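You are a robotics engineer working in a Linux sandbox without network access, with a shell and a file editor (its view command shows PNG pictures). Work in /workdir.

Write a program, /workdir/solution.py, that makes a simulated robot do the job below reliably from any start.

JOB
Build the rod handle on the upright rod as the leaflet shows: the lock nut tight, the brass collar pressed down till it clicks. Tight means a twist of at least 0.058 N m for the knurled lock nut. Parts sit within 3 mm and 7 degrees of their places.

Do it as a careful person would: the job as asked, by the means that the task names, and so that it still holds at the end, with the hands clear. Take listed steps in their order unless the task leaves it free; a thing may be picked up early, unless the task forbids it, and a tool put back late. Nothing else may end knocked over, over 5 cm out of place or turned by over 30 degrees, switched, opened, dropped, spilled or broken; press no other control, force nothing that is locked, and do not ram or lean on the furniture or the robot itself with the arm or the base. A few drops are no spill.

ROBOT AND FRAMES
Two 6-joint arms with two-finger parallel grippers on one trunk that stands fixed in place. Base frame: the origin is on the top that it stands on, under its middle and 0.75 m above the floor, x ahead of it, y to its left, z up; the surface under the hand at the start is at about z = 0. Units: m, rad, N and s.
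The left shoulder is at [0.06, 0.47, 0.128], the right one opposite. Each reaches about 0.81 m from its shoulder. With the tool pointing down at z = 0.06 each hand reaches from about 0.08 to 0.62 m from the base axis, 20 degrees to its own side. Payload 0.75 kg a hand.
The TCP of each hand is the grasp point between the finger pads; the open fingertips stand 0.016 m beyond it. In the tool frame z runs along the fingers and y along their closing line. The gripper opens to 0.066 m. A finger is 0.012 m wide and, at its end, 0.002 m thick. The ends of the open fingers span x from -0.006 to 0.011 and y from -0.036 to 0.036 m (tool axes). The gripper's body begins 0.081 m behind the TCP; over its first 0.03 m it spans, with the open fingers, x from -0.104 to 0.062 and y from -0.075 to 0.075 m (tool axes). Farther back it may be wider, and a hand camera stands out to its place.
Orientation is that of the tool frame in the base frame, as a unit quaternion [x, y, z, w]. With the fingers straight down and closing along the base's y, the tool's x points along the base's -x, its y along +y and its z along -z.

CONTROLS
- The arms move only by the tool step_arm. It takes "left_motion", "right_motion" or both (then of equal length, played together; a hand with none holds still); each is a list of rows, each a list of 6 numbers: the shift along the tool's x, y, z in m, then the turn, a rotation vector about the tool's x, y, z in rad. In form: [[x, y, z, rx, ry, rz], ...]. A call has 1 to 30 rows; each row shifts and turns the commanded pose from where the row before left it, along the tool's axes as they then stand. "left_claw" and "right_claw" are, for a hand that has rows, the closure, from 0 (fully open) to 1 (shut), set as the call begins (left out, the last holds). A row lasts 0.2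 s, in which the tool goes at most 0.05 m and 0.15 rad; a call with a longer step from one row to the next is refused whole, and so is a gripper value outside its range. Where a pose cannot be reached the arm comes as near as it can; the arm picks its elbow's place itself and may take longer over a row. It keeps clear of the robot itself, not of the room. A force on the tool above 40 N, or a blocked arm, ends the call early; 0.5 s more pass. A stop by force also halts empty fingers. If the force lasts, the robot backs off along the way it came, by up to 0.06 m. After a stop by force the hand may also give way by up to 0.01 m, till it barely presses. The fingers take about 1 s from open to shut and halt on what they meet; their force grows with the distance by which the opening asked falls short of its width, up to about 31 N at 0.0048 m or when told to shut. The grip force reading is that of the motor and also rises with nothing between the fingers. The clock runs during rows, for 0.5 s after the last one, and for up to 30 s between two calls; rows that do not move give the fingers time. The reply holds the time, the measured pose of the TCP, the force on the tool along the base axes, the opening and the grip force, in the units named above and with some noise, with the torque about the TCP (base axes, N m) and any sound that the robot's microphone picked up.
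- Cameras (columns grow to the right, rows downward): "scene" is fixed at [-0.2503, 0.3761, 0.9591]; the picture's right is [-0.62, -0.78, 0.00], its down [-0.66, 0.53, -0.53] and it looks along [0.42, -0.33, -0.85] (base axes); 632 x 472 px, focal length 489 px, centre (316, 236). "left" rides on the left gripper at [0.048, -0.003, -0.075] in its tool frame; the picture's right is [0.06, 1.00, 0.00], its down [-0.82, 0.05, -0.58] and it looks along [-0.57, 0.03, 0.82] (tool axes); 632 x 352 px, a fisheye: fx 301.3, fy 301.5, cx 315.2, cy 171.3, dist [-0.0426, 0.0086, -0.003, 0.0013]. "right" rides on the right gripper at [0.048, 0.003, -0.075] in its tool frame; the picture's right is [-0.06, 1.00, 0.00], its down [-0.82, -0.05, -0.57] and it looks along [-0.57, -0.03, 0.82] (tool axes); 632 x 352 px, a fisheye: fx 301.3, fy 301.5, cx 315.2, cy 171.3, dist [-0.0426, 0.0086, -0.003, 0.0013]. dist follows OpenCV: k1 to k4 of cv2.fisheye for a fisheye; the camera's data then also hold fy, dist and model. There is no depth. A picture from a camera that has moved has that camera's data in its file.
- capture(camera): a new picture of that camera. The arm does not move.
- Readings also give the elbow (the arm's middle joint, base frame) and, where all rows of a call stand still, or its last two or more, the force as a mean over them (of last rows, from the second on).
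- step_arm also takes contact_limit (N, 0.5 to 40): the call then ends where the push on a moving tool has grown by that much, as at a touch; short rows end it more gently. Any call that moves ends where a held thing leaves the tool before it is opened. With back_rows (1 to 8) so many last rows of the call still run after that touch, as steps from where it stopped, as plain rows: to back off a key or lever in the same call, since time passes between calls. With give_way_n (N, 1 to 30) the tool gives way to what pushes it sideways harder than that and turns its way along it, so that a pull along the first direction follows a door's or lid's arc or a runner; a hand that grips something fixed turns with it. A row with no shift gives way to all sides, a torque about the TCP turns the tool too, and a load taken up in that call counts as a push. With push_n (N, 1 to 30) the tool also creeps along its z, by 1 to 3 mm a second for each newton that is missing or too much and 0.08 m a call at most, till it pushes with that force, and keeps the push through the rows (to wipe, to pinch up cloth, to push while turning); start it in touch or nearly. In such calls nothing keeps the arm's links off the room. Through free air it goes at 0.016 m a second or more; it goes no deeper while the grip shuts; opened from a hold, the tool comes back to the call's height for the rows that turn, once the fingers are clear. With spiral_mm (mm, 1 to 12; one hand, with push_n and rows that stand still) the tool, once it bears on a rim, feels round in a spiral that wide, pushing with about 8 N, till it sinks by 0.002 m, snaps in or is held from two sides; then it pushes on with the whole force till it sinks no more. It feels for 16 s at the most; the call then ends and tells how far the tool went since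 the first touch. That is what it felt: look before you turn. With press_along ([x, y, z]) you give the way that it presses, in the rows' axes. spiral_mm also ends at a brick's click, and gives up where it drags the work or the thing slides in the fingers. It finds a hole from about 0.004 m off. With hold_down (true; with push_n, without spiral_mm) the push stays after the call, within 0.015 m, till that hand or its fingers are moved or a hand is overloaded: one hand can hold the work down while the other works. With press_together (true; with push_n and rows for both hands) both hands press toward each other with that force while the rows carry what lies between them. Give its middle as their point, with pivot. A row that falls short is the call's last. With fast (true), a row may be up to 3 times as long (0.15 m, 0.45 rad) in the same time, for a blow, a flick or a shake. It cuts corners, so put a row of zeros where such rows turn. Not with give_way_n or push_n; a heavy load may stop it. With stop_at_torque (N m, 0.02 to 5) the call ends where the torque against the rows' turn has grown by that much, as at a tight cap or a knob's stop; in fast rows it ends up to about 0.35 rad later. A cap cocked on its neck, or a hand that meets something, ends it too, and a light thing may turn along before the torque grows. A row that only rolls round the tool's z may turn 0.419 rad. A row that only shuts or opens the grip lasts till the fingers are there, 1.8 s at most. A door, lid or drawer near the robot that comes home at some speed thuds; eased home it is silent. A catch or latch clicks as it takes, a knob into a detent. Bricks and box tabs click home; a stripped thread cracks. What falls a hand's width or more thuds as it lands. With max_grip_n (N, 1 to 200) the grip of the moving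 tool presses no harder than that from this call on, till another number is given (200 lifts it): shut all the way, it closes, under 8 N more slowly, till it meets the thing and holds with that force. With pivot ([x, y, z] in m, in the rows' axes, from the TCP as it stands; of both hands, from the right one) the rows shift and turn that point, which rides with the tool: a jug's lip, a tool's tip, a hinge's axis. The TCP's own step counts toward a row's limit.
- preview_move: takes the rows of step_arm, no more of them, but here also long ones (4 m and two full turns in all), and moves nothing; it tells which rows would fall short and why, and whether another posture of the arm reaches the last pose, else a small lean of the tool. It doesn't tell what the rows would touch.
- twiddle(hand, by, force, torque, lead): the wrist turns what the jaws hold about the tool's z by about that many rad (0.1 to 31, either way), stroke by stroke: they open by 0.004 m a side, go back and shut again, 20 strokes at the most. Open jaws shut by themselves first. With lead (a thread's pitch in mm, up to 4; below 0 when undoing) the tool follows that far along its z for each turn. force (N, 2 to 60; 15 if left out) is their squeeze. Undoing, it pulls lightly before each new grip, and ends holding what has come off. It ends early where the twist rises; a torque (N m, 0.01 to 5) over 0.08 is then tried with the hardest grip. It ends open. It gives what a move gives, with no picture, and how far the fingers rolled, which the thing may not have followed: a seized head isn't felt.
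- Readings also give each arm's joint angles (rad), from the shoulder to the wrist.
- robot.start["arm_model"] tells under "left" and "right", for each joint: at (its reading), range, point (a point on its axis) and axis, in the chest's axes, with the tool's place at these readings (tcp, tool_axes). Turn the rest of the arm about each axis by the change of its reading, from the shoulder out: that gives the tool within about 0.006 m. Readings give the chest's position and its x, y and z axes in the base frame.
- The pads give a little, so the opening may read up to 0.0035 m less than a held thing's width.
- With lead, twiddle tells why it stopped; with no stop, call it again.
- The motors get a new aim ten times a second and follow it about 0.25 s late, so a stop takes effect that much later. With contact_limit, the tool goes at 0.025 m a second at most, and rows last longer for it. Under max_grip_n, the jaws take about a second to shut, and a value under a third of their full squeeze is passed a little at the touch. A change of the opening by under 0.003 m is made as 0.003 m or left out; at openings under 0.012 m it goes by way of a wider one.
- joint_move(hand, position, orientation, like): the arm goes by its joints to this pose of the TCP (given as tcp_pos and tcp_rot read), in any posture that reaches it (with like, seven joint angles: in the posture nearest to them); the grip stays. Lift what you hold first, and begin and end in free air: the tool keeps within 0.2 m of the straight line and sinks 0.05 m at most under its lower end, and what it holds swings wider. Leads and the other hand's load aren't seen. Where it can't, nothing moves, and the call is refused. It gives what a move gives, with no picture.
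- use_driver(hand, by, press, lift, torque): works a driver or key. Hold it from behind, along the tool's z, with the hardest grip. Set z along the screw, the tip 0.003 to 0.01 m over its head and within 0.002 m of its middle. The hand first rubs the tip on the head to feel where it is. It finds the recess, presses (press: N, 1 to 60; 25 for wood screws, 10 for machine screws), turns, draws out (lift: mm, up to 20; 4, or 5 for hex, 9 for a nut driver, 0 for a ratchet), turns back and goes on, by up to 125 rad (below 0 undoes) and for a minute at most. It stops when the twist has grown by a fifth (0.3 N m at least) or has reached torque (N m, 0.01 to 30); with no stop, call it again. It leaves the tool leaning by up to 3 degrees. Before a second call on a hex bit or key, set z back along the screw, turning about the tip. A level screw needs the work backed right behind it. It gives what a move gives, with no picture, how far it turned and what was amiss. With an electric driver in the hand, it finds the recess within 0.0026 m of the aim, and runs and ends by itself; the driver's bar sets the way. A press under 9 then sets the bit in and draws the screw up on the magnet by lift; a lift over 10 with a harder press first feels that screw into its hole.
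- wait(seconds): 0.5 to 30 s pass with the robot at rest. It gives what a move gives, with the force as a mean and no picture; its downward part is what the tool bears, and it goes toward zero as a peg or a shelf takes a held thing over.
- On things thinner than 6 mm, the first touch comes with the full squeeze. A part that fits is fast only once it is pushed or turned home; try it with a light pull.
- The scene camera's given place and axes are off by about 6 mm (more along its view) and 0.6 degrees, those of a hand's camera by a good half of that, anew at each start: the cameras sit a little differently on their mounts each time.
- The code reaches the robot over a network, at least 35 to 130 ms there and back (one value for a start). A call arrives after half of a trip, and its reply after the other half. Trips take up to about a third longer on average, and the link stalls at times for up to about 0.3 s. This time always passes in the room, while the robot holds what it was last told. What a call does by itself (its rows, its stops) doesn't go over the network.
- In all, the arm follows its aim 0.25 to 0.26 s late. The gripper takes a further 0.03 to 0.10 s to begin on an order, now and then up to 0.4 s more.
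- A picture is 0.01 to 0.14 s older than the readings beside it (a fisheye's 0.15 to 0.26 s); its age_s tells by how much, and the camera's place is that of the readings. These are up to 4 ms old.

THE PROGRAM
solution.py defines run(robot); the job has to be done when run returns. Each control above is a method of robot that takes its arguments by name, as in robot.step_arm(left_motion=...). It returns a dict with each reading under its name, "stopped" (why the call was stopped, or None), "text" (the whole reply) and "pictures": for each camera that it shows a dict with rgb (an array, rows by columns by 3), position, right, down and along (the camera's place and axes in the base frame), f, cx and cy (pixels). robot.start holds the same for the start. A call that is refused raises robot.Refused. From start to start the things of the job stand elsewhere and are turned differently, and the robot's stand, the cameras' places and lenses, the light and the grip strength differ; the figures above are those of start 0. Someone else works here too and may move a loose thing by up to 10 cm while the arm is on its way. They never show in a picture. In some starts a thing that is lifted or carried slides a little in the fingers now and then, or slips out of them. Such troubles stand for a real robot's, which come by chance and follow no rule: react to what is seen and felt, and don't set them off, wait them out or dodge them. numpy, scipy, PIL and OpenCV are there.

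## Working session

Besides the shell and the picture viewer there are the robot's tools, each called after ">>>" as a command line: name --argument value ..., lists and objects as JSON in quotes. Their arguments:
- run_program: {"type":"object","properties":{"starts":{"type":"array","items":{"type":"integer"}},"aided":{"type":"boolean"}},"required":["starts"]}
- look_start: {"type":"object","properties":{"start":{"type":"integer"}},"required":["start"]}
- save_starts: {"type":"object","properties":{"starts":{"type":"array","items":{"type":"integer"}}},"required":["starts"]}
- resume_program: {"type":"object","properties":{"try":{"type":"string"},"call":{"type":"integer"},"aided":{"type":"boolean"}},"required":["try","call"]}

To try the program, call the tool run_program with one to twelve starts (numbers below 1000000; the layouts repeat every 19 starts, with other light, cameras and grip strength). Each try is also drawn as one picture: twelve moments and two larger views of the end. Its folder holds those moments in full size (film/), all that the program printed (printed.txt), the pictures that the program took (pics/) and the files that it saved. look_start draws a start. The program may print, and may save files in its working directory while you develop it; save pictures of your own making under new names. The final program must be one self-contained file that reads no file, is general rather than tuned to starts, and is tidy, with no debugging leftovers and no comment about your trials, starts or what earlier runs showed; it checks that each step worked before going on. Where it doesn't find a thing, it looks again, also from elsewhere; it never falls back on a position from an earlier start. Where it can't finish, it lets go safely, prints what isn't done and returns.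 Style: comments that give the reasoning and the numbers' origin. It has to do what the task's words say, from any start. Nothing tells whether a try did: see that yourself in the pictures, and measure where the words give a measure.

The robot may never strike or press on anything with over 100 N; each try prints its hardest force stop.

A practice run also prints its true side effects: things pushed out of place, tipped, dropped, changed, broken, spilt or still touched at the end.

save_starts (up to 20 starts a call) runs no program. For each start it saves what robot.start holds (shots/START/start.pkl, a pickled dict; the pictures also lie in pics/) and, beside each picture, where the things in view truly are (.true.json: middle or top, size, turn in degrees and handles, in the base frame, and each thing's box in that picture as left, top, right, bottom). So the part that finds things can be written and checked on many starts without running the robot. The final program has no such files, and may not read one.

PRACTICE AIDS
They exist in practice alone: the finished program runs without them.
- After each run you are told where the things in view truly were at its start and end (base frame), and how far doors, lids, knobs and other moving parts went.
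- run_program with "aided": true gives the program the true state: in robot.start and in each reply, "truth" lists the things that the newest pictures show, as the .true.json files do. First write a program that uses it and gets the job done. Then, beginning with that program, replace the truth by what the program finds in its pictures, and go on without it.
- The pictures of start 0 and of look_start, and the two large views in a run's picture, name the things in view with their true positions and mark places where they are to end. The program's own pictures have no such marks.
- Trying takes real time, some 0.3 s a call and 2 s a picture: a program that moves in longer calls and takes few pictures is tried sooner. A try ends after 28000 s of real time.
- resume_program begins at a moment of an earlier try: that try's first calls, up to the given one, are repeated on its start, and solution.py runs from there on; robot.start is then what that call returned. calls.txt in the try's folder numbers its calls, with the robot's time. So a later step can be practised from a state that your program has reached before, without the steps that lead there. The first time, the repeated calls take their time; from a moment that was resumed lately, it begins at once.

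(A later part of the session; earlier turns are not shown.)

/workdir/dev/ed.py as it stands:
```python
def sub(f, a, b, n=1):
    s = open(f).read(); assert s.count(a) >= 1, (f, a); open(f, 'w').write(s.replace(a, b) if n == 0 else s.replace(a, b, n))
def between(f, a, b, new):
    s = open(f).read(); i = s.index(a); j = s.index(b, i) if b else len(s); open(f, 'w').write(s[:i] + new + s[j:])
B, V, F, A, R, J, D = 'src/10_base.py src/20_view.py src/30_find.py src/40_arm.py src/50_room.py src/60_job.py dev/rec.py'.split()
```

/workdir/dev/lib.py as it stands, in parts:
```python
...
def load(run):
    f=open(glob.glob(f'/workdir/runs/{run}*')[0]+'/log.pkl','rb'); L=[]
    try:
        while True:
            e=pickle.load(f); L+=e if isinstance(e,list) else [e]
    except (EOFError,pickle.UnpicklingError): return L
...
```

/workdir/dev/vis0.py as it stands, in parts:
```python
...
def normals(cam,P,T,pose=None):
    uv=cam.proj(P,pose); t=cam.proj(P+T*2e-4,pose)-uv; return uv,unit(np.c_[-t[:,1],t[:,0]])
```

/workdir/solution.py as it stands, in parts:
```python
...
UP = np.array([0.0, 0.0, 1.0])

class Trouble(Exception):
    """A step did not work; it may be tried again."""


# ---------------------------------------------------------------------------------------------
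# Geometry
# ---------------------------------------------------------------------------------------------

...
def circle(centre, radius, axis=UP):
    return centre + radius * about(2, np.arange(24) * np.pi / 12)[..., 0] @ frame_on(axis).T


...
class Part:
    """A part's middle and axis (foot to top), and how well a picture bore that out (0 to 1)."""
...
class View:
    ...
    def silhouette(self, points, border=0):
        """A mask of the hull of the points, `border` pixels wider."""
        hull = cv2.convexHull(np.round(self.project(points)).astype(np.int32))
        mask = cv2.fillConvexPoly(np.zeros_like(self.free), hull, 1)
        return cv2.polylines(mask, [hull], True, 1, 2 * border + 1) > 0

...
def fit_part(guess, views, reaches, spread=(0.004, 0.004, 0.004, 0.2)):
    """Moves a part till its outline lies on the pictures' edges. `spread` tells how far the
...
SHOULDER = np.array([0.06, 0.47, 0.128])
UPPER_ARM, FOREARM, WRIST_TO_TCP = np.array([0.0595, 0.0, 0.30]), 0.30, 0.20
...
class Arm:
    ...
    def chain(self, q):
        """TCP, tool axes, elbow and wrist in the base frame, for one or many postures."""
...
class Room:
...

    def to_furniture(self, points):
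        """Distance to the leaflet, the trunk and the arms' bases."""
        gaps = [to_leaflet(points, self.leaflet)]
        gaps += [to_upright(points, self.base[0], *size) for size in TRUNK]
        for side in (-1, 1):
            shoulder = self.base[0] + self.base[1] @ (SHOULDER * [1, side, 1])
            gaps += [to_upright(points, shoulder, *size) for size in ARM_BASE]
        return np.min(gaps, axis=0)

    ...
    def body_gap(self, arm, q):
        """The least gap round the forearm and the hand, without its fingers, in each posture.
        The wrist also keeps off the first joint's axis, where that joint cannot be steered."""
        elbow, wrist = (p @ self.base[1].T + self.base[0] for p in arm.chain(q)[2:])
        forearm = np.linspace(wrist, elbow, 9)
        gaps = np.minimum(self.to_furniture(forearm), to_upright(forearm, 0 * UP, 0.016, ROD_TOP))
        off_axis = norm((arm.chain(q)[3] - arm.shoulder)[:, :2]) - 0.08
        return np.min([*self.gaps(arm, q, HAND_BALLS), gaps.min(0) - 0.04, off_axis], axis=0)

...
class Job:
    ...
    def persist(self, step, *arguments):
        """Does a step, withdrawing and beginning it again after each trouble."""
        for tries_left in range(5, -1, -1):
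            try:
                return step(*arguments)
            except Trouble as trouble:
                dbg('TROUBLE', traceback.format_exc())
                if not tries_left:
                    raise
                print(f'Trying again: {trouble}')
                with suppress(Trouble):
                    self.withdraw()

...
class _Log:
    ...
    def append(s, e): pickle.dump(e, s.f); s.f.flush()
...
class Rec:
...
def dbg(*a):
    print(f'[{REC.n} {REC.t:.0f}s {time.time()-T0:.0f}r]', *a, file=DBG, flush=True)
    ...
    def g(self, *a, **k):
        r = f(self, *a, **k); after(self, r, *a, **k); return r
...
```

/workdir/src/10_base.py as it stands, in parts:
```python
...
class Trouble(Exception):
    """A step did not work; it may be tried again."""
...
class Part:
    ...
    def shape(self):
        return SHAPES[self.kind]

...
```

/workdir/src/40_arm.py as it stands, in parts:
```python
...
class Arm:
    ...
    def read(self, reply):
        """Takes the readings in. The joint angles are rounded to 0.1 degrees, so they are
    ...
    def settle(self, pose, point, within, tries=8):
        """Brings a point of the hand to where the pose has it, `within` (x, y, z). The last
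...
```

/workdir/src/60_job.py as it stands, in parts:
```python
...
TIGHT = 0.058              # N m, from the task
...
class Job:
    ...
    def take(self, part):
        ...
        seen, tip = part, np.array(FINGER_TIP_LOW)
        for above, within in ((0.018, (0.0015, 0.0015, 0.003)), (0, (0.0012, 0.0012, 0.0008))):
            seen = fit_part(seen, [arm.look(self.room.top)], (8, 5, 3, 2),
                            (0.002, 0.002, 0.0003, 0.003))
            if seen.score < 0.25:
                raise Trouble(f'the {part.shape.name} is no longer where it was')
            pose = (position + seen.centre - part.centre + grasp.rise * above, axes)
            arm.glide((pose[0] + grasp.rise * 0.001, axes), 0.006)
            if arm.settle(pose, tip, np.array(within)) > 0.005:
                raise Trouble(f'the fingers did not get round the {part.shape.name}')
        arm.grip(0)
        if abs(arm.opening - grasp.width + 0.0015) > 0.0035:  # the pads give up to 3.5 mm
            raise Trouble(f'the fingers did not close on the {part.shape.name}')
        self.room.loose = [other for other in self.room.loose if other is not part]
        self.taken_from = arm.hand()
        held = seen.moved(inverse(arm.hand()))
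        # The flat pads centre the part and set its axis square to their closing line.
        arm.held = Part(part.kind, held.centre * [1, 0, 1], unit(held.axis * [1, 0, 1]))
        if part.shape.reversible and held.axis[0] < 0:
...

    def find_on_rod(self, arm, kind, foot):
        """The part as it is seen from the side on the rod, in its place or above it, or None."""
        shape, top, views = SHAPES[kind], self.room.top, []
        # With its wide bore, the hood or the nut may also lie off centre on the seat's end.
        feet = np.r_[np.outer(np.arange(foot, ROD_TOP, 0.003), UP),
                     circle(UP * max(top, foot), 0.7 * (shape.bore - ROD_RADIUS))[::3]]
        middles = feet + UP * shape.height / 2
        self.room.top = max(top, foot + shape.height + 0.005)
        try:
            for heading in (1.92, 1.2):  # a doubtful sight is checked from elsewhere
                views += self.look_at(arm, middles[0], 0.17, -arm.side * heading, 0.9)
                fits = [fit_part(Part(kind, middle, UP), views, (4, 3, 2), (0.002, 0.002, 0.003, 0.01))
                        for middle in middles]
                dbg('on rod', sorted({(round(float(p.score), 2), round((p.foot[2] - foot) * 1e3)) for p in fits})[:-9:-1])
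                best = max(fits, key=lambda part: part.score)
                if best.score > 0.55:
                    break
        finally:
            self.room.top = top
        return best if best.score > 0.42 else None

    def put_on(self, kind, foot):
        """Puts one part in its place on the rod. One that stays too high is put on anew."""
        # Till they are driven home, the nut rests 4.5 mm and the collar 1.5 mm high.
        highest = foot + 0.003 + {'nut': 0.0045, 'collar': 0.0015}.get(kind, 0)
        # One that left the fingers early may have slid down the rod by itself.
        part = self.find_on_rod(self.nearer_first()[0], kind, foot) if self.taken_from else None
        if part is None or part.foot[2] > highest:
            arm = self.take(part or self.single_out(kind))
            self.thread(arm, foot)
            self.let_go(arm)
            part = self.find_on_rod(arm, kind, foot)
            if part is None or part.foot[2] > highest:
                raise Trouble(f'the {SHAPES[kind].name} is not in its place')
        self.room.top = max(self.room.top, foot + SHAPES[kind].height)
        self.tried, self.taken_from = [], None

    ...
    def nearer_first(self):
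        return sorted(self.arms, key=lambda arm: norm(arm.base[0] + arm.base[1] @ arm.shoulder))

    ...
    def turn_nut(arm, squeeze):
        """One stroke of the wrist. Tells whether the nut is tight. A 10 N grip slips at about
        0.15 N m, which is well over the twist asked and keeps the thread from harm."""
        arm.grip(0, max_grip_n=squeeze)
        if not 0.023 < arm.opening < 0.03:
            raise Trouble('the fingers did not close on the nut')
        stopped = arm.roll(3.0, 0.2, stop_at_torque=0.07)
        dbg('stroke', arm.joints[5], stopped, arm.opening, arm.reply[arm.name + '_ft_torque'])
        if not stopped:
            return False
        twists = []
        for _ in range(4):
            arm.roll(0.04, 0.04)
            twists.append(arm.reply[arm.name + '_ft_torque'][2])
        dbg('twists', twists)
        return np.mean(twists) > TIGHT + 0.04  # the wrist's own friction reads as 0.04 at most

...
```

```bash
cd /workdir && python3 - <<'EOF'
exec(open('dev/ed.py').read())
sub(J, """            if arm.settle(pose, tip, np.array(within)) > 0.005:
                raise Trouble(f'the fingers did not get round the {part.shape.name}')
""", """            missed_by = arm.settle(pose, tip, np.array(within))
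        if missed_by > 0.005:
            raise Trouble(f'the fingers did not get round the {part.shape.name}')
""")
sub(J, """    def find_on_rod(self, arm, kind, foot):
        \"\"\"The part as it is seen from the side on the rod, in its place or above it, or None.\"\"\"
""", """    def find_on_rod(self, arm, kind, foot, threaded=True):
        \"\"\"The part as it is seen from the side on the rod, in its place or above it, or None.
        A part that is there mostly scores over 0.5, chance edges up to 0.37. If it is known to
        be threaded, only its height is in question, and a fainter sight will do.\"\"\"
""")
sub(J, "return best if best.score > 0.42 else None", "return best if best.score > (0.35 if threaded else 0.42) else None")
sub(J, """        # One that left the fingers early may have slid down the rod by itself.
        part = self.find_on_rod(self.nearer_first()[0], kind, foot) if self.taken_from else None
""", """        part = None
        if self.taken_from:  # it left the fingers early, and may have slid down the rod by itself
            part = self.find_on_rod(self.nearer_first()[0], kind, foot, threaded=False)
""")
sub(J, "return np.mean(twists) > TIGHT + 0.04  # the wrist's own friction reads as 0.04 at most", "return np.mean(twists) > TIGHT + 0.05  # the wrist's own friction reads as 0.04 at most")
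EOF
ls shots | head -30; ls shots/3; python3 -c "
import json
d=json.load(open('/workdir/shots/3/pics/000_scene.true.json')); 
print(json.dumps(d)[:1500])"; ls v | head -50
```

```text
0
1
10
11
12
13
14
15
16
17
18
2
3
4
5
6
7
8
9
pics
start.pkl
{"time_s": 0.0, "things": [{"name": "rubber butt ring", "centre": [0.137, 0.237, 0.016], "size": [0.032, 0.03, 0.012], "yaw": -94.0, "tilt": 0, "foot_top_z": [0.01, 0.022], "box": [205, 317, 228, 337]}, {"name": "pale cork ring", "centre": [0.027, -0.16, 0.006], "size": [0.03, 0.029, 0.013], "yaw": 101.0, "tilt": 0, "foot_top_z": [0.0, 0.013], "box": [421, 238, 439, 253]}, {"name": "pale cork ring", "centre": [0.312, 0.183, 0.012], "size": [0.03, 0.029, 0.013], "yaw": 17.0, "tilt": 28, "foot_top_z": [-0.002, 0.027], "box": [165, 256, 184, 270]}, {"name": "dark cork ring", "centre": [0.085, 0.204, 0.016], "size": [0.03, 0.029, 0.013], "yaw": -156.0, "tilt": 0, "foot_top_z": [0.01, 0.023], "box": [246, 322, 267, 342]}, {"name": "pale cork ring", "centre": [0.333, 0.124, 0.006], "size": [0.03, 0.029, 0.013], "yaw": -177.0, "tilt": 0, "foot_top_z": [0.0, 0.013], "box": [186, 238, 204, 254]}, {"name": "dark cork ring", "centre": [0.116, 0.134, 0.016], "size": [0.03, 0.029, 0.013], "yaw": 0.0, "tilt": 0, "foot_top_z": [0.01, 0.023], "box": [266, 290, 286, 309]}, {"name": "reel seat", "centre": [0.253, -0.112, 0.043], "size": [0.027, 0.026, 0.066], "yaw": -143.0, "tilt": 0, "foot_top_z": [0.01, 0.076], "box": [311, 175, 325, 211]}, {"name": "sliding hood", "centre": [0.205, -0.267, 0.017], "size": [0.027, 0.027, 0.014], "yaw": 57.0, "tilt": 0, "foot_top_z": [0.01, 0.024], "box": [380, 176, 394, 189]}, {"name": "dark cork ring", "centre": [0.281, 0.008, 0.016], "size": [0.03, 0.029, 
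a.png
b.png
b1.png
c.png
cal.pkl
cal2.pkl
```

```bash
cd /workdir && python3 - <<'EOF'
import json
for s in range(19):
    d=json.load(open(f'/workdir/shots/{s}/pics/000_scene.true.json'))
    print(s, ' '.join(t['name'].split()[0][:4] for t in d['things']), [k for k in d if k not in ('things','time_s')])
EOF
cat > dev/final.sh <<'EOF'
cd /workdir
cat src/[1-6]*.py | grep -v "^ *dbg(" > solution.py
python3 -m py_compile solution.py && grep -n "dbg\|traceback" solution.py
awk 'length > 100 {print FILENAME": "FNR": "length}' solution.py
python3 -m pyflakes solution.py 2>/dev/null
wc solution.py
EOF
sh dev/final.sh
```

```text
0 rubb pale pale dark pale dark reel slid dark pale cork knur bras rod rod leaf []
1 rubb pale pale dark pale dark reel slid dark pale cork knur bras rod rod leaf []
2 rubb pale pale dark pale dark reel slid dark pale cork knur bras rod rod leaf []
3 rubb pale pale dark pale dark reel slid dark pale cork knur bras leaf pain art []
4 rubb pale pale dark pale dark reel slid dark pale cork knur bras rod rod leaf []
5 rubb pale pale dark pale dark reel slid dark pale cork knur bras rod rod leaf []
6 rubb pale pale dark pale dark reel slid dark pale cork knur bras leaf pain art []
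7 rubb pale pale dark pale dark reel slid dark pale cork knur bras rod rod leaf []
8 rubb pale pale dark pale dark reel slid dark pale cork knur bras rod rod leaf []
9 rubb pale pale dark pale dark reel slid dark pale cork knur bras leaf pain art []
10 rubb pale pale dark pale dark reel slid dark pale cork knur bras stee leaf rod []
11 rubb pale pale dark pale dark reel slid dark pale cork knur bras leaf pain art []
12 rubb pale pale dark pale dark reel slid dark pale cork knur bras pain art art []
13 rubb pale pale dark pale dark reel slid dark pale cork knur bras leaf rod rod []
14 rubb pale pale dark pale dark reel slid dark pale cork knur bras leaf rod rod []
15 rubb pale pale dark pale dark reel slid dark pale cork knur bras rod rod leaf []
16 rubb pale pale dark pale dark reel slid dark pale cork knur bras stee leaf rod []
17 rubb pale pale dark pale dark reel slid dark pale cork knur rod rod leaf []
18 rubb pale pale dark pale dark reel slid dark pale cork bras leaf pain art tall []
solution.py: 258: 101
solution.py: 332: 105
solution.py: 563: 101
solution.py: 593: 101
solution.py: 762: 101
solution.py: 1084: 102
solution.py: 1527: 103
solution.py: 1576: 101
 1712 10948 87338 solution.py
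```

View /workdir/start0/pics/000_scene.png

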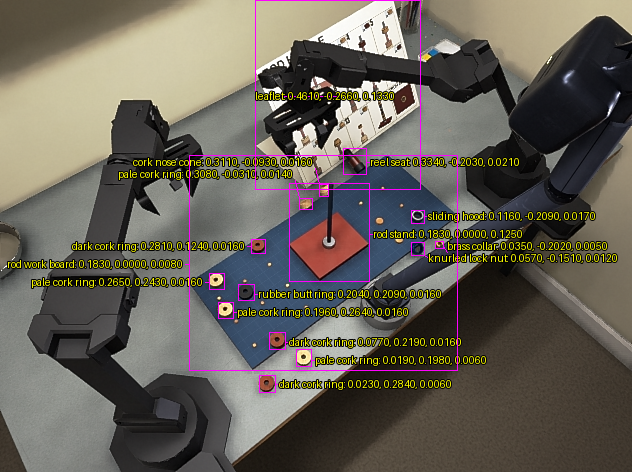

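```bash
cd /workdir && for n in 258 332 563 593 762 1084 1527 1576; do sed -n "$((n-1)),$((n+1))p" solution.py; echo ---; done
```

```text
        k = (peaks * np.exp(-(offsets[1:-1] / reach) ** 2)).argmax(1) + 1
        vertex = (g[i, k - 1] - g[i, k + 1]) / (2 * (g[i, k - 1] + g[i, k + 1]) - 4 * g[i, k] - 1e-6)
        found = pixels + normals * (offsets[k] + 0.5 * np.clip(vertex, -1, 1))[:, None]
---
def bench_edges(view, reach, bare_from):
    """Matches of the edges of the board, its pegs, the stand and the rod: points, pixels and normals."""
    warmth = view.log() @ np.float32([1, 0, -1])
---
        if (UP * z - view.pose[0]) @ view.pose[1][:, 2] > 0:
            free[view.silhouette(np.r_[circle(UP * z, radius), circle(UP * (z + 0.02), radius)])] = 0
    past_stand = ~over(stand, STAND, 0.002) & ~over(board, STAND, 0.002)
---
                    for image in (log, sharp)], axis=0) > PART_EDGE
    closed = ndimage.binary_fill_holes(ndimage.binary_closing((thing | edges) & known, iterations=2))
    thing |= ndimage.binary_dilation(ndimage.binary_erosion(closed, iterations=6), iterations=4)
---
        w = tcp - axes[:, 2] * WRIST_TO_TCP - self.shoulder
        bend = np.arccos(np.clip((w @ w - upper ** 2 - FOREARM ** 2) / (2 * upper * FOREARM), -1, 1))
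        heading = np.arctan2(w[1], w[0])
---
            ground.append(norm(np.maximum(beyond, 0)) + np.minimum(beyond.max(-1), 0))
        shoulder, elbow = (p @ self.base[1].T + self.base[0] for p in (arm.shoulder, arm.chain(q)[2]))
        others = [self.to_furniture(points), to_upright(points, 0 * UP, ROD_RADIUS, ROD_TOP),
---
                views += self.look_at(arm, middles[0], 0.17, -arm.side * heading, 0.9)
                fits = [fit_part(Part(kind, middle, UP), views, (4, 3, 2), (0.002, 0.002, 0.003, 0.01))
                        for middle in middles]
---
            axes = swing(turner.hand()[1][:, 2], -UP) @ turner.hand()[1]
            if turner.settle((tips - axes @ pinch, axes), pinch, np.array([7, 7, 12]) / 1e4) > 0.004:
                raise Trouble('the fingers did not get round the nut')
---
```

```bash
cd /workdir && python3 - <<'EOF'
exec(open('dev/ed.py').read())
sub(V, """        vertex = (g[i, k - 1] - g[i, k + 1]) / (2 * (g[i, k - 1] + g[i, k + 1]) - 4 * g[i, k] - 1e-6)
""", """        before, after = g[i, k - 1], g[i, k + 1]
        vertex = (before - after) / (2 * (before + after) - 4 * g[i, k] - 1e-6)
""")
sub(V, '"""Matches of the edges of the board, its pegs, the stand and the rod: points, pixels and normals."""',
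 '"""Matches the edges of board, pegs, stand and rod. Gives points, pixels and normals."""')
sub(F, """            free[view.silhouette(np.r_[circle(UP * z, radius), circle(UP * (z + 0.02), radius)])] = 0
""", """            rim = circle(UP * z, radius)
            free[view.silhouette(np.r_[rim, rim + UP * 0.02])] = 0
""")
sub(F, """    closed = ndimage.binary_fill_holes(ndimage.binary_closing((thing | edges) & known, iterations=2))
""", """    outlines = ndimage.binary_closing((thing | edges) & known, iterations=2)
    closed = ndimage.binary_fill_holes(outlines)
""")
sub(A, """        bend = np.arccos(np.clip((w @ w - upper ** 2 - FOREARM ** 2) / (2 * upper * FOREARM), -1, 1))
""", """        cosine = (w @ w - upper ** 2 - FOREARM ** 2) / (2 * upper * FOREARM)
        bend = np.arccos(np.clip(cosine, -1, 1))
""")
sub(R, """        shoulder, elbow = (p @ self.base[1].T + self.base[0] for p in (arm.shoulder, arm.chain(q)[2]))
""", """        shoulder, elbow = self.from_base(arm.shoulder), self.from_base(arm.chain(q)[2])
""")
sub(R, """        elbow, wrist = (p @ self.base[1].T + self.base[0] for p in arm.chain(q)[2:])
""", """        elbow, wrist = map(self.from_base, arm.chain(q)[2:])
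""")
sub(R, """            shoulder = self.base[0] + self.base[1] @ (SHOULDER * [1, side, 1])
""", """            shoulder = self.from_base(SHOULDER * [1, side, 1])
""")
sub(R, """    def to_furniture(self, points):
""", """    def from_base(self, points):
        return points @ self.base[1].T + self.base[0]

    def to_furniture(self, points):
""")
sub(J, """                fits = [fit_part(Part(kind, middle, UP), views, (4, 3, 2), (0.002, 0.002, 0.003, 0.01))
                        for middle in middles]
""", """                fits = [fit_part(Part(kind, middle, UP), views, (4, 3, 2),
                                 (0.002, 0.002, 0.003, 0.01)) for middle in middles]
""")
sub(J, """            if turner.settle((tips - axes @ pinch, axes), pinch, np.array([7, 7, 12]) / 1e4) > 0.004:
""", """            pose = (tips - axes @ pinch, axes)
            if turner.settle(pose, pinch, np.array([0.0007, 0.0007, 0.0012])) > 0.004:
""")
sub(B, """class Trouble(Exception):
    \"\"\"A step did not work; it may be tried again.\"\"\"
""", """class Trouble(Exception):
    \"\"\"A step did not work; it may be tried again.\"\"\"


# A fit to a picture that shows nothing of use ends in one of the other two.
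TROUBLES = (Trouble, ValueError, cv2.error)
""")
sub(J, "            except Trouble as trouble:\n                dbg", "            except TROUBLES as trouble:\n                dbg")
sub(J, "    except Trouble as trouble:\n        print(f'Giving", "    except TROUBLES as trouble:\n        print(f'Giving")
sub(J, "suppress(Trouble)", "suppress(*TROUBLES)", 0)
EOF
sh dev/final.sh; python3 - <<'EOF'
import ast,re
src=open('/workdir/solution.py').read()
t=ast.parse(src)
names=set()
for n in ast.walk(t):
    if isinstance(n,(ast.FunctionDef,ast.ClassDef)): names.add(n.name)
    if isinstance(n,ast.Name) and isinstance(n.ctx,ast.Store): names.add(n.id)
    if isinstance(n,ast.Attribute) and isinstance(n.ctx,ast.Store): names.add(n.attr)
    if isinstance(n,ast.alias): names.add(n.asname or n.name)
for n in sorted(names):
    if len(re.findall(r'\b'+re.escape(n)+r'\b',src))<2: print('unused',n)
EOF
df -h /workdir | tail -1; free -m; du -sh runs
```

```text
 1724 10965 87611 solution.py
/dev/vda        252G  7.5G   74G  10% /
               total        used        free      shared  buff/cache   available
Mem:            3984         375        2780          13        1070        3609
Swap:              0           0           0
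6.1G	runs
```

>>> run_program --starts '[100,101,102,103,104,105,106,107]' --aided false

```text
start 100: the program ran to its end; ended at 1050 s after 810 calls; force stops 0; side effects: none; picture: runs/027_start100/film.png
truly, at the start (base frame, m): rubber butt ring middle [0.189, 0.22, 0.016], turned -126.0 degrees; pale cork ring middle [0.119, 0.092, 0.016], turned -108.0 degrees; pale cork ring middle [0.342, 0.103, 0.006], turned -121.0 degrees; dark cork ring middle [0.086, 0.276, 0.006], turned -19.0 degrees; pale cork ring middle [0.31, 0.254, 0.006], turned -153.0 degrees; dark cork ring middle [0.034, 0.167, 0.006], turned -135.0 degrees; reel seat middle [0.297, -0.194, 0.043], turned 83.0 degrees; sliding hood middle [0.053, -0.235, 0.013], turned -54.0 degrees; dark cork ring middle [0.247, 0.078, 0.016], turned -12.0 degrees; pale cork ring middle [0.144, 0.15, 0.016], turned -17.0 degrees; cork nose cone middle [0.225, -0.151, 0.02], turned 162.0 degrees; knurled lock nut middle [0.168, -0.238, 0.016], turned 150.0 degrees; brass collar middle [0.1, -0.323, 0.015], turned -133.0 degrees; rod stand middle [0.183, -0.05, 0.125], turned -90.0 degrees; rod work board middle [0.183, -0.05, 0.008], turned -90.0 degrees; leaflet middle [0.511, -0.306, 0.133], turned -97.0 degrees
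truly, at the end (base frame, m): rubber butt ring middle [0.183, -0.05, 0.042], turned -40.0 degrees; pale cork ring middle [0.183, -0.05, 0.092], turned -140.0 degrees; pale cork ring middle [0.183, -0.05, 0.054], turned -90.0 degrees; dark cork ring middle [0.183, -0.05, 0.105], turned -170.0 degrees; pale cork ring middle [0.183, -0.05, 0.196], turned -108.0 degrees; dark cork ring middle [0.183, -0.051, 0.184], turned 107.0 degrees; reel seat middle [0.183, -0.05, 0.144], turned 68.0 degrees; sliding hood middle [0.183, -0.051, 0.156], turned 103.0 degrees; dark cork ring middle [0.183, -0.05, 0.08], turned 24.0 degrees; pale cork ring middle [0.183, -0.05, 0.067], turned 62.0 degrees; cork nose cone middle [0.183, -0.051, 0.213], turned 109.0 degrees; knurled lock nut middle [0.183, -0.05, 0.169], turned 33.0 degrees; brass collar middle [0.183, -0.05, 0.228], turned 104.0 degrees; leaflet middle [0.511, -0.306, 0.133], turned -97.0 degrees; paint box middle [0.449, -0.74, 0.008], turned -175.0 degrees
Trying again: the pale cork ring is no longer where it was
Trying again: the fingers did not get round the nut
The handle is built.

start 101: the program ran to its end; ended at 965 s after 748 calls; force stops 4, the hardest at 51 N; side effects: none; picture: runs/027_start101/film.png
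truly, at the start (base frame, m): rubber butt ring middle [0.109, 0.178, 0.016], turned -52.0 degrees; pale cork ring middle [0.021, 0.174, 0.006], turned 57.0 degrees; pale cork ring middle [0.253, 0.264, 0.016], turned 38.0 degrees; dark cork ring middle [0.093, 0.278, 0.016], turned -60.0 degrees; pale cork ring middle [0.31, 0.082, 0.013], turned 30.0 degrees; dark cork ring middle [0.021, 0.24, 0.006], turned -147.0 degrees; reel seat middle [0.321, 0.017, 0.033], turned 113.0 degrees; sliding hood middle [0.177, -0.174, 0.017], turned 76.0 degrees; dark cork ring middle [0.264, 0.185, 0.016], turned 59.0 degrees; pale cork ring middle [0.026, 0.319, 0.006], turned 157.0 degrees; cork nose cone middle [0.312, -0.235, 0.016], turned 148.0 degrees; knurled lock nut middle [0.189, -0.268, 0.016], turned 52.0 degrees; brass collar middle [0.091, -0.255, 0.015], turned 27.0 degrees; leaflet middle [0.503, -0.24, 0.133], turned -79.0 degrees; paint box middle [0.449, -0.69, 0.008], turned -175.0 degrees; tall glass middle [0.651, -0.701, 0.075], turned 90.0 degrees
truly, at the end (base frame, m): rubber butt ring middle [0.183, 0.0, 0.042], turned 36.0 degrees; pale cork ring middle [0.183, -0.001, 0.067], turned -70.0 degrees; pale cork ring middle [0.183, 0.0, 0.054], turned 108.0 degrees; dark cork ring middle [0.184, -0.001, 0.105], turned 72.0 degrees; pale cork ring middle [0.184, -0.001, 0.092], turned -80.0 degrees; dark cork ring middle [0.183, -0.001, 0.184], turned 41.0 degrees; reel seat middle [0.184, -0.001, 0.144], turned 141.0 degrees; sliding hood middle [0.183, -0.001, 0.156], turned 7.0 degrees; dark cork ring middle [0.183, -0.001, 0.079], turned 110.0 degrees; pale cork ring middle [0.117, 0.351, 0.006], turned 146.0 degrees; cork nose cone middle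 [0.313, -0.235, 0.016], turned 152.0 degrees; knurled lock nut middle [0.184, -0.001, 0.169], turned -11.0 degrees; brass collar middle [0.091, -0.255, 0.015], turned 27.0 degrees; leaflet middle [0.503, -0.24, 0.133], turned -79.0 degrees; paint box middle [0.449, -0.69, 0.008], turned -175.0 degrees
Trying again: stopped in row 1 (left hand): the force on the tool passed its limit at 47 N (the readings are from after the stop); the commanded pose is now the measured one
Trying again: stopped in row 1 (left hand): the force on the tool passed its limit at 40 N (the readings are from after the stop); the commanded pose is now the measured one
Trying again: a move fell short
Trying again: stopped in row 1 (left hand): the force on the tool passed its limit at 47 N (the readings are from after the stop); the commanded pose is now the measured one
Trying again: a move fell short
Giving up: stopped in row 1 (left hand): the force on the tool passed its limit at 51 N (the readings are from after the stop); the commanded pose is now the measured one. Not done: the pale cork ring, the cork nose cone, the brass collar, pressing the collar home

start 102: the program ran to its end; ended at 976 s after 742 calls; force stops 0; side effects: none; picture: runs/027_start102/film.png
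truly, at the start (base frame, m): rubber butt ring middle [0.141, 0.211, 0.016], turned 97.0 degrees; pale cork ring middle [0.091, 0.327, 0.006], turned -147.0 degrees; pale cork ring middle [0.244, 0.142, 0.016], turned 98.0 degrees; dark cork ring middle [0.026, 0.279, 0.006], turned -100.0 degrees; pale cork ring middle [0.272, 0.07, 0.016], turned -65.0 degrees; dark cork ring middle [0.085, 0.203, 0.016], turned -107.0 degrees; reel seat middle [0.298, -0.258, 0.043], turned -118.0 degrees; sliding hood middle [0.077, -0.164, 0.017], turned 22.0 degrees; dark cork ring middle [0.308, 0.21, 0.014], turned 81.0 degrees; pale cork ring middle [0.028, 0.156, 0.006], turned 101.0 degrees; cork nose cone middle [0.274, -0.071, 0.02], turned 112.0 degrees; knurled lock nut middle [0.083, -0.252, 0.016], turned 1.0 degrees; brass collar middle [0.028, -0.123, 0.005], turned 56.0 degrees; rod stand middle [0.183, 0.0, 0.125], turned -90.0 degrees; rod work board middle [0.183, 0.0, 0.008], turned -90.0 degrees; leaflet middle [0.495, -0.265, 0.133], turned -75.0 degrees
truly, at the end (base frame, m): rubber butt ring middle [0.183, 0.0, 0.042], turned 147.0 degrees; pale cork ring middle [0.183, 0.0, 0.196], turned 41.0 degrees; pale cork ring middle [0.183, 0.0, 0.067], turned 152.0 degrees; dark cork ring middle [0.183, 0.0, 0.105], turned 68.0 degrees; pale cork ring middle [0.183, 0.0, 0.054], turned -37.0 degrees; dark cork ring middle [0.183, 0.0, 0.08], turned -19.0 degrees; reel seat middle [0.183, 0.0, 0.144], turned -141.0 degrees; sliding hood middle [0.183, 0.0, 0.156], turned -69.0 degrees; dark cork ring middle [0.183, 0.0, 0.184], turned -32.0 degrees; pale cork ring middle [0.183, 0.0, 0.092], turned -12.0 degrees; cork nose cone middle [0.183, 0.0, 0.213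], turned 120.0 degrees; knurled lock nut middle [0.183, 0.0, 0.169], turned -162.0 degrees; brass collar middle [0.183, 0.0, 0.228], turned 139.0 degrees; leaflet middle [0.495, -0.265, 0.133], turned -75.0 degrees; paint box middle [0.449, -0.69, 0.008], turned -175.0 degrees
The handle is built.

start 103: the program ran to its end; ended at 1045 s after 768 calls; force stops 0; side effects: none; picture: runs/027_start103/film.png
truly, at the start (base frame, m): rubber butt ring middle [0.097, 0.261, 0.016], turned -179.0 degrees; pale cork ring middle [0.122, 0.113, 0.016], turned -114.0 degrees; pale cork ring middle [0.28, 0.172, 0.016], turned 178.0 degrees; dark cork ring middle [0.021, 0.255, 0.006], turned 154.0 degrees; pale cork ring middle [0.332, 0.137, 0.006], turned -76.0 degrees; dark cork ring middle [0.019, 0.323, 0.006], turned 121.0 degrees; reel seat middle [0.209, -0.185, 0.043], turned 88.0 degrees; sliding hood middle [0.032, 0.164, 0.007], turned 36.0 degrees; dark cork ring middle [0.293, 0.065, 0.016], turned 94.0 degrees; pale cork ring middle [0.107, 0.173, 0.016], turned -92.0 degrees; cork nose cone middle [0.251, -0.263, 0.02], turned -126.0 degrees; knurled lock nut middle [0.127, -0.187, 0.016], turned 93.0 degrees; brass collar middle [0.182, -0.121, 0.015], turned -166.0 degrees; rod stand middle [0.183, 0.0, 0.125], turned -90.0 degrees; rod work board middle [0.183, 0.0, 0.008], turned -90.0 degrees; leaflet middle [0.508, -0.253, 0.133], turned -100.0 degrees
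truly, at the end (base frame, m): rubber butt ring middle [0.183, 0.0, 0.042], turned -105.0 degrees; pale cork ring middle [0.183, 0.0, 0.092], turned -42.0 degrees; pale cork ring middle [0.183, 0.0, 0.067], turned -138.0 degrees; dark cork ring middle [0.183, 0.0, 0.105], turned -39.0 degrees; pale cork ring middle [0.183, 0.0, 0.054], turned -56.0 degrees; dark cork ring middle [0.183, 0.0, 0.184], turned -71.0 degrees; reel seat middle [0.183, 0.0, 0.144], turned 15.0 degrees; sliding hood middle [0.184, 0.0, 0.156], turned -80.0 degrees; dark cork ring middle [0.183, 0.0, 0.08], turned 107.0 degrees; pale cork ring middle [0.183, 0.0, 0.196], turned -3.0 degrees; cork nose cone middle [0.183, 0.0, 0.213], turned -152.0 degrees; knurled lock nut middle [0.183, 0.0, 0.169], turned -2.0 degrees; brass collar middle [0.183, 0.0, 0.228], turned 118.0 degrees; leaflet middle [0.508, -0.253, 0.133], turned -100.0 degrees; paint box middle [0.449, -0.69, 0.008], turned -175.0 degrees
The handle is built.

start 104: the program ran to its end; ended at 1092 s after 833 calls; force stops 0; side effects: none; picture: runs/027_start104/film.png
truly, at the start (base frame, m): rubber butt ring middle [0.208, 0.194, 0.016], turned -106.0 degrees; pale cork ring middle [0.151, 0.155, 0.016], turned -173.0 degrees; pale cork ring middle [0.277, 0.255, 0.016], turned -11.0 degrees; dark cork ring middle [0.034, 0.162, 0.006], turned 71.0 degrees; pale cork ring middle [0.335, 0.115, 0.006], turned 176.0 degrees; dark cork ring middle [0.088, 0.233, 0.016], turned -105.0 degrees; reel seat middle [0.285, -0.074, 0.043], turned 75.0 degrees; sliding hood middle [0.205, -0.253, 0.017], turned 115.0 degrees; dark cork ring middle [0.279, 0.077, 0.016], turned 3.0 degrees; pale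 cork ring middle [0.029, 0.324, 0.006], turned 59.0 degrees; cork nose cone middle [0.275, -0.208, 0.02], turned 70.0 degrees; knurled lock nut middle [0.097, -0.215, 0.016], turned -88.0 degrees; brass collar middle [0.205, -0.144, 0.015], turned -143.0 degrees; rod stand middle [0.183, 0.0, 0.125], turned -90.0 degrees; rod work board middle [0.183, 0.0, 0.008], turned -90.0 degrees; leaflet middle [0.479, -0.274, 0.133], turned -94.0 degrees
truly, at the end (base frame, m): rubber butt ring middle [0.183, 0.0, 0.042], turned -36.0 degrees; pale cork ring middle [0.183, 0.0, 0.092], turned -80.0 degrees; pale cork ring middle [0.183, 0.0, 0.067], turned 33.0 degrees; dark cork ring middle [0.183, 0.0, 0.105], turned -38.0 degrees; pale cork ring middle [0.183, 0.0, 0.054], turned -152.0 degrees; dark cork ring middle [0.183, 0.0, 0.08], turned 18.0 degrees; reel seat middle [0.183, 0.0, 0.144], turned 106.0 degrees; sliding hood middle [0.183, 0.001, 0.156], turned 38.0 degrees; dark cork ring middle [0.183, 0.0, 0.184], turned 34.0 degrees; pale cork ring middle [0.183, 0.0, 0.196], turned -133.0 degrees; cork nose cone middle [0.183, 0.0, 0.213], turned 81.0 degrees; knurled lock nut middle [0.183, 0.0, 0.169], turned 162.0 degrees; brass collar middle [0.183, 0.0, 0.228], turned 146.0 degrees; leaflet middle [0.479, -0.274, 0.133], turned -94.0 degrees; paint box middle [0.449, -0.69, 0.008], turned -175.0 degrees
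Trying again: the dark cork ring is no longer where it was
The handle is built.

start 105: the program ran to its end; ended at 993 s after 839 calls; force stops 0; side effects: none; picture: runs/027_start105/film.png
truly, at the start (base frame, m): rubber butt ring middle [0.114, 0.018, 0.016], turned 159.0 degrees; pale cork ring middle [0.145, 0.085, 0.016], turned 129.0 degrees; pale cork ring middle [0.289, 0.219, 0.006], turned -57.0 degrees; dark cork ring middle [0.08, 0.11, 0.016], turned -11.0 degrees; pale cork ring middle [0.316, 0.166, 0.012], turned 65.0 degrees; dark cork ring middle [0.168, 0.137, 0.016], turned 103.0 degrees; reel seat middle [0.366, -0.28, 0.012], turned 86.0 degrees; sliding hood middle [0.178, -0.258, 0.017], turned 48.0 degrees; dark cork ring middle [0.293, 0.111, 0.016], turned 37.0 degrees; pale cork ring middle [0.021, 0.125, 0.006], turned 165.0 degrees; cork nose cone middle [0.228, -0.305, 0.02], turned -90.0 degrees; knurled lock nut middle [0.018, -0.163, 0.006], turned 94.0 degrees; brass collar middle [0.088, -0.22, 0.015], turned -109.0 degrees; steel parts dish middle [0.629, 0.5, 0.021], turned 90.0 degrees; leaflet middle [0.519, -0.356, 0.133], turned -101.0 degrees; rod stand middle [0.183, -0.1, 0.125], turned -90.0 degrees
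truly, at the end (base frame, m): rubber butt ring middle [0.183, -0.099, 0.042], turned -142.0 degrees; pale cork ring middle [0.183, -0.099, 0.067], turned -179.0 degrees; pale cork ring middle [0.183, -0.1, 0.054], turned -8.0 degrees; dark cork ring middle [0.183, -0.099, 0.184], turned 70.0 degrees; pale cork ring middle [0.183, -0.099, 0.196], turned -74.0 degrees; dark cork ring middle [0.183, -0.099, 0.105], turned 120.0 degrees; reel seat middle [0.183, -0.099, 0.144], turned -123.0 degrees; sliding hood middle [0.184, -0.099, 0.156], turned 4.0 degrees; dark cork ring middle [0.183, -0.099, 0.08], turned 59.0 degrees; pale cork ring middle [0.183, -0.099, 0.092], turned -175.0 degrees; cork nose cone middle [0.183, -0.099, 0.213], turned -145.0 degrees; knurled lock nut middle [0.183, -0.099, 0.169], turned 32.0 degrees; brass collar middle [0.183, -0.099, 0.228], turned -139.0 degrees; leaflet middle [0.519, -0.356, 0.133], turned -101.0 degrees
The handle is built.

start 106: the program ran to its end; ended at 1006 s after 776 calls; force stops 0; side effects: none; picture: runs/027_start106/film.png
truly, at the start (base frame, m): rubber butt ring middle [0.199, 0.245, 0.016], turned -173.0 degrees; pale cork ring middle [0.123, 0.168, 0.016], turned 163.0 degrees; pale cork ring middle [0.299, 0.225, 0.016], turned -135.0 degrees; dark cork ring middle [0.029, 0.115, 0.006], turned -170.0 degrees; pale cork ring middle [0.279, -0.065, 0.016], turned 159.0 degrees; dark cork ring middle [0.026, 0.235, 0.006], turned -108.0 degrees; reel seat middle [0.275, -0.176, 0.043], turned -172.0 degrees; sliding hood middle [0.021, -0.12, 0.007], turned 2.0 degrees; dark cork ring middle [0.294, 0.131, 0.016], turned 44.0 degrees; pale cork ring middle [0.019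, 0.316, 0.006], turned 76.0 degrees; cork nose cone middle [0.227, -0.135, 0.02], turned -173.0 degrees; knurled lock nut middle [0.144, -0.262, 0.016], turned -113.0 degrees; brass collar middle [0.203, -0.097, 0.015], turned -165.0 degrees; leaflet middle [0.499, -0.263, 0.133], turned -92.0 degrees; paint box middle [0.449, -0.69, 0.008], turned -175.0 degrees; art brush middle [0.644, -0.682, 0.126], turned 108.0 degrees
truly, at the end (base frame, m): rubber butt ring middle [0.183, 0.0, 0.042], turned -99.0 degrees; pale cork ring middle [0.183, -0.001, 0.092], turned -110.0 degrees; pale cork ring middle [0.183, -0.001, 0.067], turned -83.0 degrees; dark cork ring middle [0.183, -0.001, 0.184], turned 101.0 degrees; pale cork ring middle [0.183, 0.0, 0.054], turned -178.0 degrees; dark cork ring middle [0.183, 0.0, 0.105], turned 83.0 degrees; reel seat middle [0.183, -0.001, 0.144], turned 172.0 degrees; sliding hood middle [0.182, -0.001, 0.156], turned 98.0 degrees; dark cork ring middle [0.182, -0.001, 0.08], turned 70.0 degrees; pale cork ring middle [0.183, 0.0, 0.196], turned -116.0 degrees; cork nose cone middle [0.182, 0.0, 0.213], turned 132.0 degrees; knurled lock nut middle [0.183, -0.001, 0.169], turned 148.0 degrees; brass collar middle [0.183, 0.0, 0.228], turned 152.0 degrees; leaflet middle [0.499, -0.263, 0.133], turned -92.0 degrees; paint box middle [0.449, -0.69, 0.008], turned -175.0 degrees
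The handle is built.

start 107: the program ran to its end; ended at 1044 s after 764 calls; force stops 0; side effects: none; picture: runs/027_start107/film.png
truly, at the start (base frame, m): rubber butt ring middle [0.148, 0.217, 0.016], turned -75.0 degrees; pale cork ring middle [0.271, 0.182, 0.016], turned 84.0 degrees; dark cork ring middle [0.098, 0.332, 0.016], turned -33.0 degrees; pale cork ring middle [0.33, 0.359, 0.006], turned 158.0 degrees; dark cork ring middle [0.018, 0.324, 0.006], turned -150.0 degrees; reel seat middle [0.368, -0.016, 0.012], turned 69.0 degrees; sliding hood middle [0.018, -0.128, 0.007], turned 89.0 degrees; dark cork ring middle [0.31, 0.272, 0.013], turned -163.0 degrees; pale cork ring middle [0.141, 0.27, 0.016], turned -23.0 degrees; cork nose cone middle [0.311, 0.089, 0.017], turned -162.0 degrees; knurled lock nut middle [0.157, -0.113, 0.016], turned 17.0 degrees; brass collar middle [0.143, -0.211, 0.015], turned -112.0 degrees; paint box middle [0.449, -0.64, 0.008], turned -175.0 degrees; art brush middle [0.634, -0.638, 0.126], turned 140.0 degrees; art brush middle [0.644, -0.632, 0.126], turned 108.0 degrees; leaflet middle [0.509, -0.197, 0.133], turned -93.0 degrees
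truly, at the end (base frame, m): rubber butt ring middle [0.183, 0.05, 0.042], turned -3.0 degrees; pale cork ring middle [0.183, 0.049, 0.196], turned 54.0 degrees; pale cork ring middle [0.183, 0.05, 0.054], turned 110.0 degrees; dark cork ring middle [0.183, 0.049, 0.105], turned 114.0 degrees; pale cork ring middle [0.183, 0.049, 0.092], turned -156.0 degrees; dark cork ring middle [0.183, 0.049, 0.08], turned 2.0 degrees; reel seat middle [0.183, 0.049, 0.144], turned -89.0 degrees; sliding hood middle [0.183, 0.049, 0.156], turned -176.0 degrees; dark cork ring middle [0.183, 0.049, 0.184], turned 109.0 degrees; pale cork ring middle [0.183, 0.049, 0.067], turned 67.0 degrees; cork nose cone middle [0.183, 0.05, 0.213], turned 105.0 degrees; knurled lock nut middle [0.183, 0.049, 0.169], turned -96.0 degrees; brass collar middle [0.183, 0.05, 0.228], turned 147.0 degrees; paint box middle [0.449, -0.64, 0.008], turned -175.0 degrees; leaflet middle [0.509, -0.197, 0.133], turned -93.0 degrees
The handle is built.
```

View /workdir/runs/027_start101/film.png

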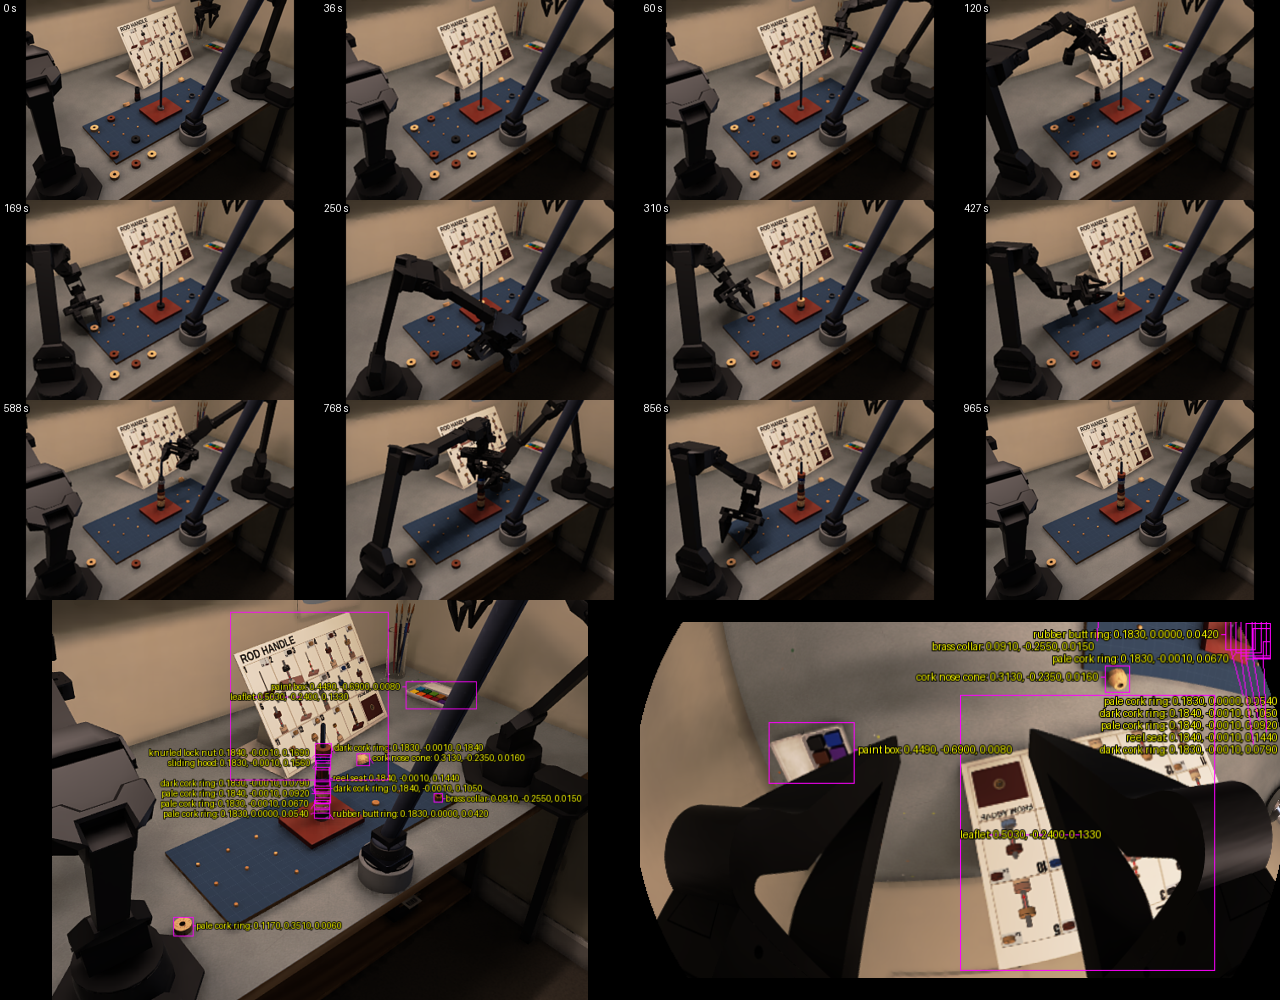

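```bash
cd /workdir && cp solution.py keep_027.py; ls runs/027_start101 runs/027_start101/film; ls runs/027_start101/pics | tail -50 | tr '\n' ' '; tail -130 runs/027_start101/calls.txt | cut -c1-220
```

```text
runs/027_start101:
calls.txt
film
film.png
pics
printed.txt
solution.py

runs/027_start101/film:
00_0s.png
01_36s.png
02_60s.png
03_120s.png
04_169s.png
05_250s.png
06_310s.png
07_427s.png
08_588s.png
09_768s.png
10_856s.png
11_965s.png
688_left.json 688_left.png 691_left.json 691_left.png 701_left.json 701_left.png 707_left.json 707_left.png 710_left.json 710_left.png 714_left.json 714_left.png 717_left.json 717_left.png 720_left.json 720_left.png 728_left.json 728_left.png 731_left.json 731_left.png 734_left.json 734_left.png 737_left.json 737_left.png 747_left.json 747_left.png 750_left.json 750_left.png 754_left.json 754_left.png 760_left.json 760_left.png 763_left.json 763_left.png 766_left.json 766_left.png 769_left.json 769_left.png 776_left.json 776_left.png 779_left.json 779_left.png 785_left.json 785_left.png 788_left.json 788_left.png 792_left.json 792_left.png 795_left.json 795_left.png 619 795.9 s step_arm
620 798.2 s step_arm
621 799.3 s wait
622 799.4 s capture
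623 806.0 s step_arm
624 807.1 s wait
625 807.1 s capture
626 812.5 s step_arm
627 813.6 s wait
628 813.6 s capture
629 815.2 s step_arm
630 816.3 s wait
631 816.4 s capture
632 817.6 s step_arm
633 819.5 s step_arm
634 821.1 s step_arm
635 822.1 s wait
636 822.2 s capture
637 829.2 s step_arm
638 830.2 s wait
639 830.3 s capture
640 831.3 s step_arm
641 832.4 s wait
642 832.4 s capture
643 833.9 s step_arm
644 834.7 s step_arm
645 835.5 s step_arm
646 836.2 s step_arm
647 837.0 s step_arm
648 837.8 s step_arm
649 838.5 s step_arm
650 839.3 s step_arm
651 840.3 s wait
652 840.4 s capture
653 842.2 s step_arm
654 844.0 s step_arm
655 845.5 s step_arm
656 847.7 s step_arm
657 848.8 s wait
658 848.9 s capture
659 852.4 s step_arm
660 853.5 s wait
661 853.5 s capture
662 855.8 s step_arm
663 856.9 s wait
664 857.0 s capture
665 859.5 s step_arm
666 860.5 s wait
667 860.6 s capture
668 862.2 s step_arm
669 863.2 s wait
670 863.3 s capture
671 864.5 s step_arm
672 865.3 s step_arm
673 866.2 s step_arm
674 867.8 s step_arm
675 869.3 s step_arm
676 872.5 s step_arm
677 873.6 s wait
678 873.6 s capture
679 875.9 s step_arm
680 877.0 s wait
681 877.0 s capture
682 880.5 s step_arm
683 881.6 s wait
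684 881.6 s capture
685 883.3 s step_arm
686 884.4 s wait
687 884.5 s capture
688 885.7 s step_arm
689 886.4 s step_arm
690 887.2 s step_arm
691 888.0 s step_arm
692 889.0 s step_arm
693 890.6 s step_arm
694 892.2 s step_arm
695 896.2 s step_arm
696 897.3 s wait
697 897.3 s capture
698 899.2 s step_arm
699 900.2 s wait
700 900.3 s capture
701 903.1 s step_arm
702 904.2 s wait
703 904.3 s capture
704 905.4 s step_arm
705 906.9 s step_arm
706 908.5 s step_arm
707 911.2 s step_arm
708 912.3 s wait
709 912.4 s capture
710 914.3 s step_arm
711 915.4 s wait
712 915.5 s capture
713 918.5 s step_arm
714 919.6 s wait
715 919.6 s capture
716 921.3 s step_arm
717 922.4 s wait
718 922.4 s capture
719 923.8 s step_arm
720 924.8 s step_arm
721 926.4 s step_arm
722 927.9 s step_arm
723 931.1 s step_arm
724 932.1 s wait
725 932.2 s capture
726 934.1 s step_arm
727 935.1 s wait
728 935.2 s capture
729 938.1 s step_arm
730 939.6 s step_arm
731 941.2 s step_arm
732 943.3 s step_arm
733 944.3 s wait
734 944.4 s capture
735 946.3 s step_arm
736 947.3 s wait
737 947.4 s capture
738 951.9 s step_arm
739 952.9 s wait
740 953.0 s capture
741 954.5 s step_arm
742 955.6 s wait
743 955.7 s capture
744 957.1 s step_arm
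745 958.1 s step_arm
746 959.6 s step_arm
747 961.2 s step_arm
748 964.6 s step_arm
```

```bash
cd /workdir && rm -f v/a.png && python3 - <<'EOF'
import cv2, json, numpy as np
d='runs/027_start101/pics/'
ims=[]
for n in (717,720,734,737,754,766,769,792,795):
    im=cv2.imread(d+f'{n}_left.png'); j=json.load(open(d+f'{n}_left.json'))
    print(n, j['position'], j['along'])
    ims.append(cv2.resize(im,None,fx=.8,fy=.8))
cv2.imwrite('v/a.png', np.vstack([np.hstack(ims[i:i+3]) for i in (0,3,6)]))
EOF
cat dev/build.sh; sh dev/build.sh; tail -3 solution.py
```

```text
717 [0.1277, 0.3276, 0.1465] [-0.1197, 0.1526, -0.981]
720 [0.1272, 0.3273, 0.1201] [-0.1208, 0.1545, -0.9806]
734 [0.1124, 0.3276, 0.1467] [-0.0219, 0.1871, -0.982]
737 [0.1112, 0.3288, 0.1194] [-0.0154, 0.1911, -0.9815]
754 [0.1318, 0.3292, 0.147] [-0.1479, 0.1393, -0.9792]
766 [0.1283, 0.3282, 0.1449] [-0.1227, 0.1577, -0.9798]
769 [0.1261, 0.3273, 0.1196] [-0.1186, 0.1633, -0.9794]
792 [0.1111, 0.3267, 0.1443] [-0.0103, 0.1847, -0.9827]
795 [0.112, 0.3284, 0.1197] [-0.0244, 0.1906, -0.9814]
cd /workdir && cat src/[1-6]*.py dev/rec.py > solution.py && python3 -c "import solution"
    global steps_of
    _steps = steps_of
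    steps_of = lambda job: [_steps(job)[i] for i in idx]
```

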